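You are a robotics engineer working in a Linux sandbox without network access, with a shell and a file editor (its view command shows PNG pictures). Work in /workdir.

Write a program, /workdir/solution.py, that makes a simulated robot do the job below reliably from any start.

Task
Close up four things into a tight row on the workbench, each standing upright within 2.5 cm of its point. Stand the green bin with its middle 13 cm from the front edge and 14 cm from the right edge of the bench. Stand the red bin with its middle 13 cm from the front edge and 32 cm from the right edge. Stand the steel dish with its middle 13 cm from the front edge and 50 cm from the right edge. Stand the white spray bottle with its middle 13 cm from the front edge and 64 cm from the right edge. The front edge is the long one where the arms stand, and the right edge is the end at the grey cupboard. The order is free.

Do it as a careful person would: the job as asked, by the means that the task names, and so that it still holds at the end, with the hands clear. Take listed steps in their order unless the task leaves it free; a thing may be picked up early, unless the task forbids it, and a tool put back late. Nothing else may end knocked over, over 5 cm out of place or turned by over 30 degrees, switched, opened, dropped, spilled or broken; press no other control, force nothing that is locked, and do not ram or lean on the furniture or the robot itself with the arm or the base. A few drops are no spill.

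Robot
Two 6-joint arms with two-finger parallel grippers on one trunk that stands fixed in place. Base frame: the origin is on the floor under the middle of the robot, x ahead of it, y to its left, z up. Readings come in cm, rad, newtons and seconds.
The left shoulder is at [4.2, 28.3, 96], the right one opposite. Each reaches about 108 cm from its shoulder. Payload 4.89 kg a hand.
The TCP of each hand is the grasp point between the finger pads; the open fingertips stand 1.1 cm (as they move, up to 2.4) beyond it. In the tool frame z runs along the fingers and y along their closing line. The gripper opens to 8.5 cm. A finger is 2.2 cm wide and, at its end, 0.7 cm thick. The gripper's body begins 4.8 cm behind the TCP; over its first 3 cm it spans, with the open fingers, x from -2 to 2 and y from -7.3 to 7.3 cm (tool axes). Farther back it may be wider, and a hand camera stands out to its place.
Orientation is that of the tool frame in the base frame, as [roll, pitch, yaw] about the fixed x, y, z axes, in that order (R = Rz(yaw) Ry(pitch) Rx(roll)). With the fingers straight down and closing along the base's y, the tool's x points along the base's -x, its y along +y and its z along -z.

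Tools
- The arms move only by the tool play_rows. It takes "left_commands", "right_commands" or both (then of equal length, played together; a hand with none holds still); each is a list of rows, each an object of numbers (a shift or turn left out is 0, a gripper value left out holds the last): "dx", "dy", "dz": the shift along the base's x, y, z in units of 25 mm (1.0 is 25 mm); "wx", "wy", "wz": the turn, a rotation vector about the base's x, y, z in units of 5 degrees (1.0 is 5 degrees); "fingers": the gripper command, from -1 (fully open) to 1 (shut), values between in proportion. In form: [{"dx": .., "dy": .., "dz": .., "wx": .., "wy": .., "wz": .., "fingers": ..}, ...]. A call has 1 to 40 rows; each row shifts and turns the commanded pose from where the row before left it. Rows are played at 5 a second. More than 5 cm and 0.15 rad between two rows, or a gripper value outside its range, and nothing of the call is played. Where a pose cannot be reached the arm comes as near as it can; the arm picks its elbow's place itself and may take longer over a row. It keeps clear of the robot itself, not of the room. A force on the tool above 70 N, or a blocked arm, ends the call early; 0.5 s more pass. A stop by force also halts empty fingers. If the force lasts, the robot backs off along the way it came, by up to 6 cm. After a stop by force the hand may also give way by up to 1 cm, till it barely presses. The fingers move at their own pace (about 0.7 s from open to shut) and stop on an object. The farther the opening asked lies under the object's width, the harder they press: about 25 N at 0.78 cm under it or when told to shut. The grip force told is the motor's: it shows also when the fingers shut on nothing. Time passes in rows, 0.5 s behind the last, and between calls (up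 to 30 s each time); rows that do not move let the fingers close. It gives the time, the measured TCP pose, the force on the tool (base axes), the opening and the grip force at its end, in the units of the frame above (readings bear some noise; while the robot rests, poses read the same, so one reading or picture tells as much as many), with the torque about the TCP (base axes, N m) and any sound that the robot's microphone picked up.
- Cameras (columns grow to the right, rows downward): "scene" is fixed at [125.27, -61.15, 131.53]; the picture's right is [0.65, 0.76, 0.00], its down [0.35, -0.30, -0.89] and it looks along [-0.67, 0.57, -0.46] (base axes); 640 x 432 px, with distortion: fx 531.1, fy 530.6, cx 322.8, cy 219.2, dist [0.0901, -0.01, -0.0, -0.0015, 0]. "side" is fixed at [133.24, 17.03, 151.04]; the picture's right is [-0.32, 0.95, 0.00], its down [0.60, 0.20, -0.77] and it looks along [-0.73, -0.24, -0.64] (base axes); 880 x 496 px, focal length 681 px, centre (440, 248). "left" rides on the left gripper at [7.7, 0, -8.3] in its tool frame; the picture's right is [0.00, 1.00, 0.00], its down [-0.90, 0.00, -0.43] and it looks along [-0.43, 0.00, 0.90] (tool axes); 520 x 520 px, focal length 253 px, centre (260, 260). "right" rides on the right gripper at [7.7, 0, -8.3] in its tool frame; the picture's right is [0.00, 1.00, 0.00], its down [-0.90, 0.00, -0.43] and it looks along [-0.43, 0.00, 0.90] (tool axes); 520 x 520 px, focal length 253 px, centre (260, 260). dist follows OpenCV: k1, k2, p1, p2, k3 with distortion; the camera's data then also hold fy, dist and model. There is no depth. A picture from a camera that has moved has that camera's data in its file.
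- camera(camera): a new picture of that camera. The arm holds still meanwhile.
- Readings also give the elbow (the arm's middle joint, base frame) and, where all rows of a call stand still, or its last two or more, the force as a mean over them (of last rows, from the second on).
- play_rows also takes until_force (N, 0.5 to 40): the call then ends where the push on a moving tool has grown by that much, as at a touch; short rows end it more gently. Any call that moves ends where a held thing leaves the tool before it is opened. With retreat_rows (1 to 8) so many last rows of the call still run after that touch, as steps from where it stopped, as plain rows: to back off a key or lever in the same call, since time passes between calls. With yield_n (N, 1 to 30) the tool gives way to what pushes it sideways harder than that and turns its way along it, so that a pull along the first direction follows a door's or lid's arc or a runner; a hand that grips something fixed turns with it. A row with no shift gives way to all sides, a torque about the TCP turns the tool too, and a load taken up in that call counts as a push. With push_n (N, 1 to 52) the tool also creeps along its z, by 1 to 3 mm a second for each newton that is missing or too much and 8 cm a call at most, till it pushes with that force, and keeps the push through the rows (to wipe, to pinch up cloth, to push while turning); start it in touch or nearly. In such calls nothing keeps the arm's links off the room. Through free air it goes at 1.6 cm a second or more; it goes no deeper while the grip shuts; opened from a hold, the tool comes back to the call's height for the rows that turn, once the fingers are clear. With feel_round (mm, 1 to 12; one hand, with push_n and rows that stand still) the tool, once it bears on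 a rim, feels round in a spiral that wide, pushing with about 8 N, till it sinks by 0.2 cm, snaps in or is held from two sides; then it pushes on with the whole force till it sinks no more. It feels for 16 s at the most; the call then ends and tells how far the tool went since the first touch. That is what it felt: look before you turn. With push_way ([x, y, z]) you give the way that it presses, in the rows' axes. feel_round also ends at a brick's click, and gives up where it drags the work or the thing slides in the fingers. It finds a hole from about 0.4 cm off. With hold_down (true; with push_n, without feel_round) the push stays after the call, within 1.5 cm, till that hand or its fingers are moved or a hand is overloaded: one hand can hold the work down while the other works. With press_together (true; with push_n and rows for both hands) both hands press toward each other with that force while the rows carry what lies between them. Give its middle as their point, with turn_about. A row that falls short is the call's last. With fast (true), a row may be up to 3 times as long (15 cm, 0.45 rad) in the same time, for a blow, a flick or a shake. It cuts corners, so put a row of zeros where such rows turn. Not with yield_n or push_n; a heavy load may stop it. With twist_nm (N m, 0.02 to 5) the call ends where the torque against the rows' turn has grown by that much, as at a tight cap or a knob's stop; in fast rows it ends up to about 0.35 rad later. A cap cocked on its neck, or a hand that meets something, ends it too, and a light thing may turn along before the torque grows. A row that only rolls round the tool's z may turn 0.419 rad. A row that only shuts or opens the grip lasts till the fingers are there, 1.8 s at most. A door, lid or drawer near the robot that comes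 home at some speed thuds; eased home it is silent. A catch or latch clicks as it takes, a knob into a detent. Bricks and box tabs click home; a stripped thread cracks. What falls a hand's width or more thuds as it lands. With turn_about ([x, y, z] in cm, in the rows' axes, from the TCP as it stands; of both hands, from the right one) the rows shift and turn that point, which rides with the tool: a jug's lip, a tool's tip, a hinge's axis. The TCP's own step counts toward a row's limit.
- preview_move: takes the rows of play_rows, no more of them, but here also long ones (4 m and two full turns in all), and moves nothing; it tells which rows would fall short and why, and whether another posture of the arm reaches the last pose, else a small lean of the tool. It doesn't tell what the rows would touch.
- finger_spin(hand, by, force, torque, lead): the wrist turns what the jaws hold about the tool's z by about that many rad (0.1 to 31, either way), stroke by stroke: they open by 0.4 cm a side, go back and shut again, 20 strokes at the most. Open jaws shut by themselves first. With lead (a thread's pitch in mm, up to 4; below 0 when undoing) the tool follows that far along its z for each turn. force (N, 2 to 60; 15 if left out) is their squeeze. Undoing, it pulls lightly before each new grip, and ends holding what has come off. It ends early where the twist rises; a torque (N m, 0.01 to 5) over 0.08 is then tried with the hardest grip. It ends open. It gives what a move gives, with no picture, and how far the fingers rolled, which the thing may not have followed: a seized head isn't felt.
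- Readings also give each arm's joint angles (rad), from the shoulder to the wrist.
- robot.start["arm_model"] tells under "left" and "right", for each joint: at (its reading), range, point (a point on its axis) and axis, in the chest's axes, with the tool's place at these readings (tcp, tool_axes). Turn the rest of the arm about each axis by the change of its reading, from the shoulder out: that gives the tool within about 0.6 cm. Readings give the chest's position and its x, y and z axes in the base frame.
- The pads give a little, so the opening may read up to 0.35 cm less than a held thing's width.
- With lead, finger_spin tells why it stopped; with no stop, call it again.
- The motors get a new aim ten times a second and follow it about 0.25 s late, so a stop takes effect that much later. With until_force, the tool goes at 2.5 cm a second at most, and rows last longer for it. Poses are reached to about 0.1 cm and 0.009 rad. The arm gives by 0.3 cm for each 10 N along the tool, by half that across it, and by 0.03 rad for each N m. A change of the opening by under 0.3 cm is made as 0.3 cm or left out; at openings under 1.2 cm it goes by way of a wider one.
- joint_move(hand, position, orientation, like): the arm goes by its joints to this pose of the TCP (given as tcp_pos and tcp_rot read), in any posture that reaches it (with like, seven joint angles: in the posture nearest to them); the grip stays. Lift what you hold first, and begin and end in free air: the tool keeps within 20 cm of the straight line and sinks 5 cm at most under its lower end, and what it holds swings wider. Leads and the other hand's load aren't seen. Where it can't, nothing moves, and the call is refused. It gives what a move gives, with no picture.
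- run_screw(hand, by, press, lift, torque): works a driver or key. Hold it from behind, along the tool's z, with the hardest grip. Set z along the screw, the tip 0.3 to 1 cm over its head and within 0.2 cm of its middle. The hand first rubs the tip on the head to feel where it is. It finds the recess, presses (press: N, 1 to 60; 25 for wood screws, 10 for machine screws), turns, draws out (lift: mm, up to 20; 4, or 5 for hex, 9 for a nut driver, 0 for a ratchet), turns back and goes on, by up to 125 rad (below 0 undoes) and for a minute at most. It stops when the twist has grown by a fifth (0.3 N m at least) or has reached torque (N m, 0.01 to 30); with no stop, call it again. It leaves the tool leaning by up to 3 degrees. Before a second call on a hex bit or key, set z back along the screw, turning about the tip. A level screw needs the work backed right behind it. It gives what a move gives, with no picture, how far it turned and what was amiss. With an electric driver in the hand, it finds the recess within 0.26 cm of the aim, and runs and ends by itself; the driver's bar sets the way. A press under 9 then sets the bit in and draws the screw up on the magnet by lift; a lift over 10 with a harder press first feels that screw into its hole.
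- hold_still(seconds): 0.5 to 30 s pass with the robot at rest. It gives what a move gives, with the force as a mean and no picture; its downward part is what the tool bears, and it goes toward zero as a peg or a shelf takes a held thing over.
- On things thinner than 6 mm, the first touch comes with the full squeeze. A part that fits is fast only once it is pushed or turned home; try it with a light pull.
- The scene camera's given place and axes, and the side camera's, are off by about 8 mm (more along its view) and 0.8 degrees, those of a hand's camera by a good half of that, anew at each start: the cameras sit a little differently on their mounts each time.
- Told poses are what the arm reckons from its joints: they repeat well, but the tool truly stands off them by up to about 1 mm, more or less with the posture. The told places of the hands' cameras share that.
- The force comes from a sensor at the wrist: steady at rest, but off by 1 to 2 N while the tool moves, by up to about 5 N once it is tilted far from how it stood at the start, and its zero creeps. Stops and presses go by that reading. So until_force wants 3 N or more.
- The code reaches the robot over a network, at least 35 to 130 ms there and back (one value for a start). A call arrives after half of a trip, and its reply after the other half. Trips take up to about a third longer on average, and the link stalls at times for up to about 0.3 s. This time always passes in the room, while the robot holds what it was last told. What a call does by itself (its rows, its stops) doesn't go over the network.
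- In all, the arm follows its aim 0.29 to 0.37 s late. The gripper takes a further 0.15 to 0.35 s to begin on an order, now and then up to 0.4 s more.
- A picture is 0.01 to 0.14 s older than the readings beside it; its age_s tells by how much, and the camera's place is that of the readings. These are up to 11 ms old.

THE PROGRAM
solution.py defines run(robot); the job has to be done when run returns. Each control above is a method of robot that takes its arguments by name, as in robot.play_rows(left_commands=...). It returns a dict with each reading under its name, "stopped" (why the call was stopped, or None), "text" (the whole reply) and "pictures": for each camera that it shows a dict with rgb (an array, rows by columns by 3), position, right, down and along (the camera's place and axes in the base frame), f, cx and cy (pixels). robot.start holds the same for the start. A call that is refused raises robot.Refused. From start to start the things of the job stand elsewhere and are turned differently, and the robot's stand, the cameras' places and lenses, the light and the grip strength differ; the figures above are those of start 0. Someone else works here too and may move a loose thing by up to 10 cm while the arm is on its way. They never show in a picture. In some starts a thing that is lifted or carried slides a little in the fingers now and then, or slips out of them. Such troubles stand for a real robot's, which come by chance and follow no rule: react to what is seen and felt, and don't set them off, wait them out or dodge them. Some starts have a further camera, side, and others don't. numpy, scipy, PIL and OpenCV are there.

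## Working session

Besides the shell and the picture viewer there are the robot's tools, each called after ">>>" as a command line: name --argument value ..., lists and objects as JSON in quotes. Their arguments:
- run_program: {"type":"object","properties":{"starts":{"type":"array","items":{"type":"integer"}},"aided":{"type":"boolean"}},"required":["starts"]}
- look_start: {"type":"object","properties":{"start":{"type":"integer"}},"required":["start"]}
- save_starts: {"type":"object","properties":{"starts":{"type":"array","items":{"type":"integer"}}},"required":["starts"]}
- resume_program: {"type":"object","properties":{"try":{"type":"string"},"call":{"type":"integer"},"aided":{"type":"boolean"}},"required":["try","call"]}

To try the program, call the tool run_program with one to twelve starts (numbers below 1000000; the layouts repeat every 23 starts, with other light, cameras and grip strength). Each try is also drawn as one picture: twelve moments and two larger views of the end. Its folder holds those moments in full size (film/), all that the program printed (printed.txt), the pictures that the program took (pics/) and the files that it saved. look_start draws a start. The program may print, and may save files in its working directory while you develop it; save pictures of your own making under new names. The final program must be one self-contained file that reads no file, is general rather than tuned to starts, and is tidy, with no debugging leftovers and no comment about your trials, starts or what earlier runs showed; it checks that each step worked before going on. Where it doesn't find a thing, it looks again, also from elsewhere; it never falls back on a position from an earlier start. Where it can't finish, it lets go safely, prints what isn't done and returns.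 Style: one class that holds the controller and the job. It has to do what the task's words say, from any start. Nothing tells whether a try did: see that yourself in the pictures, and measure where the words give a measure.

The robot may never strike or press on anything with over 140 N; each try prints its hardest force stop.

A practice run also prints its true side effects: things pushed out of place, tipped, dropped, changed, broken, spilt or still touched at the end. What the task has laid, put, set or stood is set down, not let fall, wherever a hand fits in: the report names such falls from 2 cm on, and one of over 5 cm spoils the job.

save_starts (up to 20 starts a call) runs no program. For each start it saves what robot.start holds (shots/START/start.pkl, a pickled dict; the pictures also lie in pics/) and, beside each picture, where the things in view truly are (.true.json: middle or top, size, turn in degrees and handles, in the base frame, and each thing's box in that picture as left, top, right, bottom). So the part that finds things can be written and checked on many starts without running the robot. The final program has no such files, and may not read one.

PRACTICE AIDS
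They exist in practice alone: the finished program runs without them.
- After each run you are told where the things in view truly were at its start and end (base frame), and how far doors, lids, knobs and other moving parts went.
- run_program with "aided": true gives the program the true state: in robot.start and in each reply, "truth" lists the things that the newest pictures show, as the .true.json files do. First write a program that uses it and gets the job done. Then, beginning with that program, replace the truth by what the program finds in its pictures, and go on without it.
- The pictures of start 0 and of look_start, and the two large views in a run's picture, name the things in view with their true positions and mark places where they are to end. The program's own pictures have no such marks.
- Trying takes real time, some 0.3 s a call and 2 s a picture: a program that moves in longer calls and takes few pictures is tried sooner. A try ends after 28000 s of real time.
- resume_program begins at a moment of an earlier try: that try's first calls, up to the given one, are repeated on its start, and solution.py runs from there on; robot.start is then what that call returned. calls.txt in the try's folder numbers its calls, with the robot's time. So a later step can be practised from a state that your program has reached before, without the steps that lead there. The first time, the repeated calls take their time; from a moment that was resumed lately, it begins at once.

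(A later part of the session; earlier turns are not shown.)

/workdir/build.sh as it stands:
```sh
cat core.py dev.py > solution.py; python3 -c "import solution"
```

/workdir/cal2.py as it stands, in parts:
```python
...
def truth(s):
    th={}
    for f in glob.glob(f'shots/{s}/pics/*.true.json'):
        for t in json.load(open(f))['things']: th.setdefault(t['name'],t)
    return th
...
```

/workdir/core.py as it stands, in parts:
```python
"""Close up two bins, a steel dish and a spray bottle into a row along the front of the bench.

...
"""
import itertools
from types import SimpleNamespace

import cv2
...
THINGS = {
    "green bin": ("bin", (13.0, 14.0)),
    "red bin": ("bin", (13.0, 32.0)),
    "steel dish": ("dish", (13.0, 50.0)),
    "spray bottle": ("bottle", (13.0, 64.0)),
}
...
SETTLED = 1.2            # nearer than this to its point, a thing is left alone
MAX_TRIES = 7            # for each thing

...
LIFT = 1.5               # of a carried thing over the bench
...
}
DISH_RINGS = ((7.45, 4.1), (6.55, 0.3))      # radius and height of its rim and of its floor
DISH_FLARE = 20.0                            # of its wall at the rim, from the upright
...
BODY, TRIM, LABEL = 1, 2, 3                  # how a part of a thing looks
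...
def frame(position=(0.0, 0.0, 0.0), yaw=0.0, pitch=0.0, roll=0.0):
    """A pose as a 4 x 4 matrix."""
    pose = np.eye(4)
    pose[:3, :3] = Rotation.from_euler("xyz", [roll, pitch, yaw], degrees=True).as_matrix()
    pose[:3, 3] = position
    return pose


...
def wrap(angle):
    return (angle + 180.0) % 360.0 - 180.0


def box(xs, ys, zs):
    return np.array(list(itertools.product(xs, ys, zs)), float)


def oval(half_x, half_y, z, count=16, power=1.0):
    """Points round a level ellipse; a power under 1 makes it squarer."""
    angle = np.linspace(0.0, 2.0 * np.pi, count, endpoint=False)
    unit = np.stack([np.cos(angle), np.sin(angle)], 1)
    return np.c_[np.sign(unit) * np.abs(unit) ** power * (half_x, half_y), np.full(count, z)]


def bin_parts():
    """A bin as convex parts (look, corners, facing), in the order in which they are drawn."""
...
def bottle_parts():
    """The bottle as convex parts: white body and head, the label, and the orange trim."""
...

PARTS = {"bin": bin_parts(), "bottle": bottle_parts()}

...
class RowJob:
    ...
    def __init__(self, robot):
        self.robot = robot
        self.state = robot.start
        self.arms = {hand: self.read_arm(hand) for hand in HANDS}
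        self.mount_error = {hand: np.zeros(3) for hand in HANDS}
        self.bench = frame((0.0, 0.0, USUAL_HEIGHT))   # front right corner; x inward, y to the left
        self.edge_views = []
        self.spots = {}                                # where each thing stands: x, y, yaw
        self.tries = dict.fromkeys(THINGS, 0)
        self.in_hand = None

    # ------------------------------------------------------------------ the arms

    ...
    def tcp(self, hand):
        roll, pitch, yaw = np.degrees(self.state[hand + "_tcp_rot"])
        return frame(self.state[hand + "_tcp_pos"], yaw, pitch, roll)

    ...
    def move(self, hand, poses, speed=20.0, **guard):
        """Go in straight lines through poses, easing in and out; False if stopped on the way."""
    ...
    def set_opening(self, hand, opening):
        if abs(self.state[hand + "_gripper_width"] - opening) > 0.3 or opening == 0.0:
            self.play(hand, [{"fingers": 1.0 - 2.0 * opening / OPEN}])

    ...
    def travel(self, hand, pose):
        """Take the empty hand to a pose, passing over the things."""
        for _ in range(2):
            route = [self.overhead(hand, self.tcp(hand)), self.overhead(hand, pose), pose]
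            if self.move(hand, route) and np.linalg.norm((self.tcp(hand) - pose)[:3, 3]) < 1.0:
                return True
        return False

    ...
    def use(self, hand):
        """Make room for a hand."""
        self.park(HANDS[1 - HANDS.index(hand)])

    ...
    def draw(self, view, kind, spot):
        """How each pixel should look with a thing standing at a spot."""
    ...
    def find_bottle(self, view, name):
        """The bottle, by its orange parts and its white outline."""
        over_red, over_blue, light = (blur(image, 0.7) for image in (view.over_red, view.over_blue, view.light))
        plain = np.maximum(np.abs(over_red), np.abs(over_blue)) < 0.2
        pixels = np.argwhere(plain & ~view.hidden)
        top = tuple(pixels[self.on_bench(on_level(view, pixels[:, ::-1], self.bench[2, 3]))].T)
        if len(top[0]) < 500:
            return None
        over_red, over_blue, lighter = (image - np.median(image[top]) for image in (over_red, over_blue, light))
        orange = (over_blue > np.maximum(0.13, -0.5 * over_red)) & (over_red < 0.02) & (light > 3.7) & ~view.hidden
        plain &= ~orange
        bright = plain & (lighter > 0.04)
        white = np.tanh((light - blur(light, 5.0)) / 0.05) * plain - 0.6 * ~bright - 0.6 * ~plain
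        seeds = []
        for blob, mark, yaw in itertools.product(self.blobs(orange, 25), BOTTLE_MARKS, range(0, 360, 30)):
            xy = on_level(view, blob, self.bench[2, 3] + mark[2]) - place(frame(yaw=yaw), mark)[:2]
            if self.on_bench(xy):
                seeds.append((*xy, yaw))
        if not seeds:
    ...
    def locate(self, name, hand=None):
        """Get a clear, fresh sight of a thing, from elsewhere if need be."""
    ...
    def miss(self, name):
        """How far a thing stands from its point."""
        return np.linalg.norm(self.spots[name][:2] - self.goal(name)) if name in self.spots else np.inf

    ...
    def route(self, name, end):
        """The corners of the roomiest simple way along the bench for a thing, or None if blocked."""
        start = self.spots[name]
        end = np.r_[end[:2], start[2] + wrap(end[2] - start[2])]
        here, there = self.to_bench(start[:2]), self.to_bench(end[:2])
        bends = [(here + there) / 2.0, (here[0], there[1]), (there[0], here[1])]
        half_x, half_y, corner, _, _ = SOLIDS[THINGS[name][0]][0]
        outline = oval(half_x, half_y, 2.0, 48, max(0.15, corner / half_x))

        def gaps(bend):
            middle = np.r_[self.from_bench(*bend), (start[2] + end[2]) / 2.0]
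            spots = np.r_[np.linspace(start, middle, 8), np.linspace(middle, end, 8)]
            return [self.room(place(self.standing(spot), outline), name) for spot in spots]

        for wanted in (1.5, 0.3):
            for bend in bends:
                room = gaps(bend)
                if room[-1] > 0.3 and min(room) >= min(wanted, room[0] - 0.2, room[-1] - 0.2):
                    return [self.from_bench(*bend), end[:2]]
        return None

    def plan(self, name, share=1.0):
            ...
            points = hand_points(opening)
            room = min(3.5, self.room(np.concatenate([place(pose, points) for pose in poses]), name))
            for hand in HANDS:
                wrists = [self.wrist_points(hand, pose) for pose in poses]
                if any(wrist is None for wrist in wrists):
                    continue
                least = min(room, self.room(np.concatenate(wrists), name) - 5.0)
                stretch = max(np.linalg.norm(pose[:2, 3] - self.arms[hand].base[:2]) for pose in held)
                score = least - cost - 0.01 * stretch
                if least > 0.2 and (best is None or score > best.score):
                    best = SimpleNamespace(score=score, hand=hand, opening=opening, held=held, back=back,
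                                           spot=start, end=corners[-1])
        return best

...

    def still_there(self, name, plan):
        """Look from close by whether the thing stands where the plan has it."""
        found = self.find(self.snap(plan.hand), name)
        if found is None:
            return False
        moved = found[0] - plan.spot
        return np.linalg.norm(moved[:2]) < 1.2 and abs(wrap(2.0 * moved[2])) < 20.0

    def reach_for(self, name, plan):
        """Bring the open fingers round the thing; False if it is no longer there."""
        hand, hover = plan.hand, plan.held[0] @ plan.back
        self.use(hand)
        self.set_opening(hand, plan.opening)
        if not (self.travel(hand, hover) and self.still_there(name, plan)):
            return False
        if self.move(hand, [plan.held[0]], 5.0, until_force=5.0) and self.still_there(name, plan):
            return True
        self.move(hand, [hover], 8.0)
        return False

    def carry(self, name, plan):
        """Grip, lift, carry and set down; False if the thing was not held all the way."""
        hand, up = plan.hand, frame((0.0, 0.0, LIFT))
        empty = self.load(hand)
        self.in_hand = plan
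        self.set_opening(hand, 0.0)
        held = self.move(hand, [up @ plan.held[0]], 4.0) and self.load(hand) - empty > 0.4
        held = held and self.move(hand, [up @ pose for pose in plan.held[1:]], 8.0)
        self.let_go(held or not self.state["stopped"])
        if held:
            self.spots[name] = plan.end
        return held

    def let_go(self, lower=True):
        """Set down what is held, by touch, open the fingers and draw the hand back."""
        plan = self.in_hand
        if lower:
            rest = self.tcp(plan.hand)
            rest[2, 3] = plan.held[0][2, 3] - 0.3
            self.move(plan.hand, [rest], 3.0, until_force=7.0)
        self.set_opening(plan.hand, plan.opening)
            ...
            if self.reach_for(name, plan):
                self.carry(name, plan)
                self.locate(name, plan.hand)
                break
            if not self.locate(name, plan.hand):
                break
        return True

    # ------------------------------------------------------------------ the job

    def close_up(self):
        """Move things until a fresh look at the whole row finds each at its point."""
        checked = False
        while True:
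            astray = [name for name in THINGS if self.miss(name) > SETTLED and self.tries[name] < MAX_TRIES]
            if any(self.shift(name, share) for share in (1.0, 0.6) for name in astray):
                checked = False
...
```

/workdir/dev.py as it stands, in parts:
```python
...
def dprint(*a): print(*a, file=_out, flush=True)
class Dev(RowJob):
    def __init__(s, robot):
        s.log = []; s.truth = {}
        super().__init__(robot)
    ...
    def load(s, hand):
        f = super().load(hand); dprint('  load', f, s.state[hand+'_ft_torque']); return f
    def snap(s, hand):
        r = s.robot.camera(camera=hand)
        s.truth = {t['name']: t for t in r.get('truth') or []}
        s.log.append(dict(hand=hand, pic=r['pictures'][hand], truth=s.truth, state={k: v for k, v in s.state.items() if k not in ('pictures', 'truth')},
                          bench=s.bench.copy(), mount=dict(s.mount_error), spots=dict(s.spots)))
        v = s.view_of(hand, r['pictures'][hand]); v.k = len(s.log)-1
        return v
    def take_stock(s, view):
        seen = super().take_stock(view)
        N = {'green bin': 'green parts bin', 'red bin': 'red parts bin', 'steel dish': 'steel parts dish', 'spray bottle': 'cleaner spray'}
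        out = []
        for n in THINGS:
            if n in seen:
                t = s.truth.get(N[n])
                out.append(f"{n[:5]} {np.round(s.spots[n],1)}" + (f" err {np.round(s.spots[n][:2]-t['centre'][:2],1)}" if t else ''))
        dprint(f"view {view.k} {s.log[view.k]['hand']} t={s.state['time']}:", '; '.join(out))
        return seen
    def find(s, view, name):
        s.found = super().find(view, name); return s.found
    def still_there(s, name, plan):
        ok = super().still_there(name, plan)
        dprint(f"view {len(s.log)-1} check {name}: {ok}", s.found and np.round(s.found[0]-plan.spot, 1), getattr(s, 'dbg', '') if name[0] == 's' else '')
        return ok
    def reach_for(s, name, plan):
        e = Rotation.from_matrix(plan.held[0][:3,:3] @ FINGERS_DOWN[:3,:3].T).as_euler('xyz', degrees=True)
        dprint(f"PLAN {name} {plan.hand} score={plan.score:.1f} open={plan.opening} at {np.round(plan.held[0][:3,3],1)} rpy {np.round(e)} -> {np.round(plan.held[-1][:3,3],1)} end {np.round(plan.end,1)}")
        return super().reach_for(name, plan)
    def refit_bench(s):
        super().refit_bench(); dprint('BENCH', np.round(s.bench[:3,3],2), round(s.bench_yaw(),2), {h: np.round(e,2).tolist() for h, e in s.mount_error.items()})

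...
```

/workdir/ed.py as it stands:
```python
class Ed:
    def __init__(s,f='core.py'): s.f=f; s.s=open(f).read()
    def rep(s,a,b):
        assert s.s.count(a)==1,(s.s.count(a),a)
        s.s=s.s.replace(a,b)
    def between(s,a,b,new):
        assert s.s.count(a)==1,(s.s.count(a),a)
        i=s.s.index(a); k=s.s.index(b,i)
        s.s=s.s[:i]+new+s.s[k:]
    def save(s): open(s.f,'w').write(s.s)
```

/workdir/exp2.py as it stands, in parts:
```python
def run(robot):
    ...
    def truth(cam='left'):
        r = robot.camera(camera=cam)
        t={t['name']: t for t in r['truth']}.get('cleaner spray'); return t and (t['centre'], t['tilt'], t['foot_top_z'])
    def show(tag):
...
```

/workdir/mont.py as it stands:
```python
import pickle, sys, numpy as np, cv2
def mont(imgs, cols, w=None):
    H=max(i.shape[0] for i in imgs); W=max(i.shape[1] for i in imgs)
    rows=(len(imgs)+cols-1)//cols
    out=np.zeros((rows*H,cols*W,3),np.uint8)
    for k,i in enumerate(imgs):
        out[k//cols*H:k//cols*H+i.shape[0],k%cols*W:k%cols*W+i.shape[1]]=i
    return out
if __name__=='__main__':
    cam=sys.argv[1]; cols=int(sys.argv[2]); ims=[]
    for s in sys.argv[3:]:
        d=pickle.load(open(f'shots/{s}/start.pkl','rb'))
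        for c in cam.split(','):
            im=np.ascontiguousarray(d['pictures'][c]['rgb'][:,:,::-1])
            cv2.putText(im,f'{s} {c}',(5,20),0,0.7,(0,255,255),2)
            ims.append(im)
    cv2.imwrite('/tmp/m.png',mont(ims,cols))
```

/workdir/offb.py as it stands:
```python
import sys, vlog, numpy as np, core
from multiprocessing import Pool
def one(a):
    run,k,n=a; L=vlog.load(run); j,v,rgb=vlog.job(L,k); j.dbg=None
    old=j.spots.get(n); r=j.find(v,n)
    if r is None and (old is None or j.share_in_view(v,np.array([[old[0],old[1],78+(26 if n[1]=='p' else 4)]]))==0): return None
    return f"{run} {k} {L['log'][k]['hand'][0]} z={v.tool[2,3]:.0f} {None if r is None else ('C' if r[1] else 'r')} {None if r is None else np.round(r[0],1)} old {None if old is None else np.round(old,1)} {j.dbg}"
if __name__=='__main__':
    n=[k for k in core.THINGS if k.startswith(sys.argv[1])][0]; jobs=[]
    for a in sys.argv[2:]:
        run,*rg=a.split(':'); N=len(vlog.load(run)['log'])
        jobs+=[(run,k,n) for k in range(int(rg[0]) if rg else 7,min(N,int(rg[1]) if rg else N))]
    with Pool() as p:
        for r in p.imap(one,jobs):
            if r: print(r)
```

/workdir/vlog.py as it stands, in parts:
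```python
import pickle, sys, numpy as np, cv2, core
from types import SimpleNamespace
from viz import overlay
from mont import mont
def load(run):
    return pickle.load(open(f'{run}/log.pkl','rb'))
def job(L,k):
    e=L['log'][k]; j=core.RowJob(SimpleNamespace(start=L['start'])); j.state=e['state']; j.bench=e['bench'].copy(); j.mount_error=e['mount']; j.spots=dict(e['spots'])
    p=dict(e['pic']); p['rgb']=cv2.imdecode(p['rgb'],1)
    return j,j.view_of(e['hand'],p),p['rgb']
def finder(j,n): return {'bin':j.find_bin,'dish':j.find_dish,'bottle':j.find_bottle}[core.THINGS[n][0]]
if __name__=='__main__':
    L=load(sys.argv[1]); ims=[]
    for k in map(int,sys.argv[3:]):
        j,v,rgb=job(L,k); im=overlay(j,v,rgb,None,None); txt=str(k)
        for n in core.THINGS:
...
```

```bash
cd /workdir && cp core.py core_v2.py && python3 - <<'EOF'
from ed import Ed
e=Ed()
e.rep('''import itertools
from types''','''import itertools
from collections import Counter
from types''')
e.rep('''MAX_TRIES = 7            # for each thing''','''MAX_TRIES = 10           # for each thing''')
e.rep('''        self.in_hand = None

    # ------------------------------------------------------------------ the arms''','''        self.setbacks = Counter()                      # how often each grip has failed
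        self.in_hand = None

    # ------------------------------------------------------------------ the arms''')
e.rep('''        orange = (over_blue > np.maximum(0.13, -0.5 * over_red)) & (over_red < 0.02) & (light > 3.7) & ~view.hidden
''','''        orange = (over_blue > 0.13) & (-2.0 * over_blue < over_red) & (over_red < 0.45 * over_blue)
        orange &= (light > 3.7) & ~view.hidden
''')
e.rep('''PARTS = {"bin": bin_parts(), "bottle": bottle_parts()}''','''def dish_parts():
    return [(BODY, np.concatenate([oval(radius, radius, z, 24) for radius, z in DISH_RINGS]), None)]


PARTS = {"bin": bin_parts(), "dish": dish_parts(), "bottle": bottle_parts()}''')
e.rep('''        """The corners of the roomiest simple way along the bench for a thing, or None if blocked."""''',
'''        """The corners of a free way for a thing, near the front edge if it can be; None if blocked."""''')
e.rep('''        bends = [(here + there) / 2.0, (here[0], there[1]), (there[0], here[1])]
''','''        bends = sorted([tuple((here + there) / 2.0), (here[0], there[1]), (there[0], here[1])])
''')
e.rep('''                score = least - cost - 0.01 * stretch
                if least > 0.2 and (best is None or score > best.score):
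                    best = SimpleNamespace(score=score, hand=hand, opening=opening, held=held, back=back,
                                           spot=start, end=corners[-1])
''','''                grip = (name, hand, tool.tobytes())
                score = least - cost - 0.01 * stretch - 0.2 * self.setbacks[grip]
                if least > 0.2 and (best is None or score > best.score):
                    best = SimpleNamespace(score=score, grip=grip, hand=hand, opening=opening, held=held,
                                           back=back, spot=start, end=corners[-1])
''')
e.between('''    def still_there(self, name, plan):''','''    # ------------------------------------------------------------------ the job''','''    def still_there(self, name, plan):
        """Look from close by whether the thing stands where the plan has it."""
        view = self.snap(plan.hand)
        spot, _ = self.find(view, name) or (None, False)
        if spot is None:
            return False
        moved = spot - plan.spot
        if np.linalg.norm(moved[:2]) < 1.2 and abs(wrap(2.0 * moved[2])) < 20.0:
            return True
        # A thing that overfills the picture has no sure spot there, but its outline must agree.
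        seen, planned = ((self.draw(view, THINGS[name][0], at) > 0) & ~view.hidden for at in (spot, plan.spot))
        return (seen & planned).sum() > 0.88 * (seen | planned).sum()

    def reach_for(self, name, plan, looking):
        """Bring the open fingers round the thing; False if it is gone or something is in the way."""
        hand, hover = plan.hand, plan.held[0] @ plan.back

        def in_place():
            return not looking or self.still_there(name, plan)

        self.use(hand)
        self.set_opening(hand, plan.opening)
        if not (self.travel(hand, hover) and in_place()):
            return False
        if self.move(hand, [plan.held[0]], 5.0, until_force=5.0) and in_place():
            return True
        self.move(hand, [hover], 8.0)
        return False

    def carry(self, name, plan):
        """Grip, lift, carry and set down; False if the thing did not hang freely all the way.

        Any change of force ends the carry at once, so that a thing that has slid down to the
        bench, or has met another, is not dragged on.
        """
        hand, up = plan.hand, frame((0.0, 0.0, LIFT))
        empty = self.load(hand)
        self.in_hand = plan
        self.set_opening(hand, 0.0)
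        self.move(hand, [up @ plan.held[0]], 4.0)
        lifted = self.load(hand) - empty > 0.65 * WEIGHTS[THINGS[name][0]]
        carried = lifted and self.move(hand, [up @ pose for pose in plan.held[1:]], 8.0, until_force=3.0)
        self.let_go()
        stands = self.tcp(hand) @ np.linalg.inv(plan.back)
        self.spots[name] = np.r_[(stands @ np.linalg.inv(plan.tool))[:2, 3], plan.end[2]]
        return carried

    def let_go(self):
        """Set down what is held, by touch, open the fingers and draw the hand back."""
        plan = self.in_hand
        rest = self.tcp(plan.hand)
        rest[2, 3] = plan.held[0][2, 3] - 0.4
        self.move(plan.hand, [rest], 2.0, until_force=6.0)
        self.set_opening(plan.hand, plan.opening)
        self.in_hand = None
        self.move(plan.hand, [self.tcp(plan.hand) @ plan.back], 8.0)

    def shift(self, name, share):
        """One try at taking a thing home; False if there is no free way for it now."""
        plan = self.plan(name, share) if name in self.spots else None
        if plan is None and name in self.spots:
            return False
        self.tries[name] += 1
        for looking in (True, True, False):    # the last reach goes by the look from above and by touch
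            if not self.locate(name, plan and plan.hand):
                self.tries[name] += MAX_TRIES // 2
                break
            plan = self.plan(name, share) if self.miss(name) > SETTLED else None
            if plan is None:
                break
            reached = self.reach_for(name, plan, looking)
            if not (reached and self.carry(name, plan)):
                self.setbacks[plan.grip] += 1
            if reached:
                self.locate(name, plan.hand)
                break
        return True

''')
e.rep('''opening=opening, held=held,
                                           back=back, spot''','''opening=opening, tool=tool,
                                           held=held, back=back, spot''')
e.rep('''DISH_RINGS =''','''WEIGHTS = {"bin": 4.8, "dish": 3.5, "bottle": 8.5}     # in newtons
DISH_RINGS =''')
e.save()
s=open('dev.py').read()
s=s.replace("def reach_for(s, name, plan):","def reach_for(s, name, plan, looking):").replace("super().reach_for(name, plan)","super().reach_for(name, plan, looking)")
s=s.replace("""        seen = super().take_stock(view)
""","""        old = dict(s.spots); seen = super().take_stock(view)
        for n in seen:
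            if n in old and n in s.sure and np.linalg.norm((old[n]-s.spots[n])[:2]) > 1.5: dprint('MOVED', n, np.round(old[n],1), np.round(s.spots[n],1))
        s.sure |= seen
""").replace("s.log = [];","s.log = []; s.sure = set();")
s=s.replace("    def refit_bench(s):","""    def carry(s, name, plan):
        ok = super().carry(name, plan); dprint('CARRY', name, ok); return ok
    def refit_bench(s):""")
open('dev.py','w').write(s)
EOF
sh build.sh; python3 offb.py sp runs/008_start2:40:48 runs/008_start6:30:44; grep -h " load " runs/008_start*/dev.txt | awk '{print $2}' | paste - - | awk '{printf "%.1f ", $2-$1}'
```

```text
runs/008_start2 40 l z=114 r [65.2 64.7 -0.6] old None [6978.0, 0.98, 1.0, 1675.0, 0.98, 2431.0, 0.86]
runs/008_start2 41 l z=113 C [65.4 64.4  0.2] old [65.2 64.7 -0.6] [6437.0, 0.96, 1.0, 1369.0, 0.83, 480.0, 0.66]
runs/008_start2 42 l z=114 C [65.4 64.3 -0.1] old [65.4 64.4  0.6] [6492.0, 0.96, 1.0, 1424.0, 0.91, 502.0, 0.74]
runs/008_start2 43 l z=110 C [65.3 64.2 -0.5] old [65.4 64.3 -0.2] [6213.0, 0.94, 1.0, 1065.0, 0.72, 20.0, 0.0]
runs/008_start2 44 l z=114 C [65.4 64.4  0.8] old [65.4 64.3 -0.2] [6460.0, 0.97, 1.0, 1436.0, 0.91, 518.0, 0.73]
runs/008_start2 45 l z=110 C [65.3 64.2 -0. ] old [65.4 64.4  0.8] [6270.0, 0.94, 1.0, 1073.0, 0.87, 21.0, 0.0]
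runs/008_start2 46 l z=114 C [65.4 64.4  0.7] old [65.4 64.4  0.8] [6455.0, 0.96, 0.99, 1403.0, 0.88, 500.0, 0.69]
runs/008_start2 47 l z=110 C [65.3 64.2 -0. ] old [65.4 64.4  0.6] [6225.0, 0.94, 1.0, 1076.0, 0.7, 22.0, 0.0]
runs/008_start6 33 l z=114 C [72.7 59.6  1.1] old [72.8 59.7  1.2] [5633.0, 0.98, 1.0, 1210.0, 0.83, 443.0, 0.56]
runs/008_start6 34 l z=110 C [72.8 59.5  1. ] old [72.7 59.6  1. ] [5566.0, 0.96, 1.0, 859.0, 0.75, 24.0, 0.0]
runs/008_start6 35 l z=104 C [72.8 59.5  1.3] old [72.7 59.6  1. ] [12716.0, 0.68, 1.0, 2661.0, 0.94, 33.0, 0.0]
runs/008_start6 36 l z=114 None None old [72.9 12.6 -0.1] [5861.0, 0.72, 0.69, 793.0, 0.5, 187.0, 0.28]
runs/008_start6 37 l z=114 None None old [72.9 12.6 -0.1] [3380.0, 0.69, 0.45, 8.0, 0.0, 160.0, 0.74]
runs/008_start6 38 l z=114 None None old [72.9 12.6 -0.1] [6764.0, 0.79, 0.62, 970.0, 0.49, 0.0, 0.0]
4.7 3.9 3.4 9.1 3.9 3.7 3.2 8.5 4.7 4.3 3.1 4.0 4.7 3.2 9.1 4.2 3.9 4.3 8.6 4.0 3.9 3.6 8.4 3.8 3.8 4.5 8.3 3.7 4.1 3.8 8.7 4.0 3.1 3.9 8.9 3.5 3.6 3.8 8.8 
```

```bash
cd /workdir && python3 - <<'EOF'
from ed import Ed
e=Ed()
e.rep('''WEIGHTS = {"bin": 4.8, "dish": 3.5, "bottle": 8.5}     # in newtons
''','')
e.rep('''0.65 * WEIGHTS[THINGS[name][0]]''','''LEAST_WEIGHT''')
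e.rep('''WORK_DEPTH =''','''LEAST_WEIGHT = 1.8       # in newtons: a hand that bears less has not lifted its thing
WORK_DEPTH =''')
e.rep('''        over_red, over_blue, lighter = (image - np.median(image[top]) for image in (over_red, over_blue, light))
''','''        unclipped = np.clip((WHITE - light) / 0.25, 0.0, 1.0)      # glare bleaches the colour cast out
        over_red, over_blue = (image - unclipped * np.median(image[top]) for image in (over_red, over_blue))
''')
e.rep('''(lighter > 0.04)''','''(light > np.median(light[top]) + 0.04)''')
e.rep('''picture["rgb"].astype(np.float32) + 6.0)''','''picture["rgb"].astype(np.float32) + DARK)''')
e.rep('''BODY, TRIM, LABEL = 1, 2, 3                  # how a part of a thing looks
''','''BODY, TRIM, LABEL = 1, 2, 3                  # how a part of a thing looks
DARK = 6.0                                   # added to pixel values before their logarithm is taken
WHITE = np.log(255.0 + DARK)
''')
e.save()
EOF
python3 offb.py sp runs/008_start2:41:46 runs/008_start6:33:39 runs/007_start5:23:27
cat > calb.py <<'EOF'
import vlog, numpy as np, core, sys, re
from core import *
from cal2 import truth
base=core.bottle_parts()
data=[]
for s in (1,2,3,4,5,6,7,8,9,10):
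    run=f'runs/008_start{s}'; L=vlog.load(run); T=np.array(truth(s)['cleaner spray']['centre'][:2])
    k=int(re.search(r'view (\d+) check spray',open(run+'/dev.txt').read()).group(1))
    for kk in (k-1,k): data.append((vlog.job(L,kk)[:2],T))
n=len(base)
for dx in (0,0.2,0.4):
    core.PARTS['bottle']=[(a,b+(dx*(i>=n-3),0,0),c) for i,(a,b,c) in enumerate(base)]
    E=[]; D=[]
    for (j,v),T in data:
        j.bench[2,3]=78
        r=j.find(v,'spray bottle'); E.append(r[0][:2]-T); D.append(j.dbg)
    E=np.array(E); print(dx, E[0::2].mean(0).round(2),E[0::2].std(0).round(2),E[1::2].mean(0).round(2),E[1::2].std(0).round(2),np.mean(D,0).round(3))
EOF
python3 calb.py
```

```text
runs/008_start2 41 l z=113 C [65.4 64.4  0.4] old [65.2 64.7 -0.6] [6436.0, 0.96, 1.0, 1366.0, 0.91, 477.0, 0.68]
runs/008_start2 42 l z=114 C [65.4 64.3 -0.2] old [65.4 64.4  0.6] [6493.0, 0.96, 1.0, 1428.0, 0.91, 507.0, 0.75]
runs/008_start2 43 l z=110 C [65.3 64.1 -0.8] old [65.4 64.3 -0.2] [6216.0, 0.94, 1.0, 1067.0, 0.91, 19.0, 0.0]
runs/008_start2 44 l z=114 C [65.4 64.4  0.3] old [65.4 64.3 -0.2] [6515.0, 0.96, 1.0, 1457.0, 0.92, 512.0, 0.75]
runs/008_start2 45 l z=110 C [65.3 64.2 -0.2] old [65.4 64.4  0.8] [6262.0, 0.94, 1.0, 1078.0, 0.96, 21.0, 0.0]
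runs/008_start6 33 l z=114 C [72.7 59.6  1.1] old [72.8 59.7  1.2] [5641.0, 0.98, 1.0, 1204.0, 0.85, 451.0, 0.55]
runs/008_start6 34 l z=110 C [72.8 59.5  0.7] old [72.7 59.6  1. ] [5572.0, 0.96, 1.0, 858.0, 0.88, 23.0, 0.0]
runs/008_start6 35 l z=104 C [72.8 59.5  1.3] old [72.7 59.6  1. ] [12716.0, 0.68, 1.0, 2661.0, 0.94, 33.0, 0.0]
runs/008_start6 36 l z=114 None None old [72.9 12.6 -0.1] [5527.0, 0.71, 0.71, 794.0, 0.5, 166.0, 0.33]
runs/008_start6 37 l z=114 None None old [72.9 12.6 -0.1] [3328.0, 0.69, 0.47, 9.0, 0.0, 173.0, 0.72]
runs/008_start6 38 l z=114 None None old [72.9 12.6 -0.1] [6819.0, 0.78, 0.6, 968.0, 0.49, 0.0, 0.0]
runs/007_start5 23 l z=113 C [70.8 41.2  0.1] old [70.6 41.4 -0.5] [6075.0, 0.99, 1.0, 1289.0, 0.89, 445.0, 0.41]
runs/007_start5 24 l z=113 C [70.7 41.  -0.5] old [70.6 41.4 -0.5] [4352.0, 0.98, 1.0, 708.0, 0.86, 96.0, 0.28]
runs/007_start5 25 l z=110 C [70.7 41.1 -0.6] old [70.6 41.  -1.2] [6030.0, 0.98, 1.0, 1010.0, 0.92, 0.0, 0.0]
runs/007_start5 26 l z=113 C [70.9 41.2  0.1] old [70.6 41.  -1.2] [6050.0, 0.99, 1.0, 1351.0, 0.89, 487.0, 0.44]
0 [0.29 0.1 ] [0.09 0.09] [0.24 0.01] [0.06 0.08] [5.96595e+03 9.46000e-01 1.00000e+00 1.11885e+03 9.16000e-01 2.31450e+02
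 2.95000e-01]
0.2 [0.13 0.1 ] [0.08 0.1 ] [0.05 0.01] [0.05 0.08] [6.00975e+03 9.37000e-01 9.99000e-01 1.12210e+03 9.08000e-01 2.30200e+02
 2.86000e-01]
0.4 [-0.04  0.11] [0.07 0.09] [-0.16  0.01] [0.06 0.08] [6.05335e+03 9.25000e-01 9.99000e-01 1.12680e+03 8.95000e-01 2.29250e+02
 2.75000e-01]
```

```bash
cd /workdir && python3 - <<'EOF'
from ed import Ed
e=Ed()
e.rep('''[(-4.4, 24.6), (-4.4, 26.9), (2.7, 26.7), (3.6, 25.4), (3.9, 23.6), (0.0, 23.5)]''','''[(-4.15, 24.6), (-4.15, 26.9), (2.95, 26.7), (3.85, 25.4), (4.15, 23.6), (0.25, 23.5)]''')
e.rep('''box((-4.6, -4.0), (-0.7''','''box((-4.35, -3.75), (-0.7''')
e.rep('''box((-4.1, -3.2), (-0.7''','''box((-3.85, -2.95), (-0.7''')
e.rep('''box((-5.8, -4.45), (-0.78''','''box((-5.55, -4.2), (-0.78''')
e.rep('''((-5.1, 0.0, 26.0), (0.0, 0.0, 21.5), (-4.0, 0.0, 22.0)''','''((-4.9, 0.0, 26.0), (0.0, 0.0, 21.5), (-3.8, 0.0, 22.0)''')
e.rep('''(5.8, 1.7, 1.0, 15.0, 27.0)''','''(5.55, 1.7, 1.0, 15.0, 27.0)''')
e.save()
EOF
sh build.sh
cat > rep.sh <<'EOF'
for d in runs/$1_start*; do echo "== $d $(grep BENCH $d/dev.txt | tail -1 | cut -c1-40) $(tail -1 $d/dev.txt)"; grep -E "MOVED|False|until_force': 3.0.*stop=st|until_force': 5.0.*stop=st|\{\} .*stop=st" $d/dev.txt | cut -c1-190 | head -${2:-12}; done
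EOF
```

```text
(no output)
```

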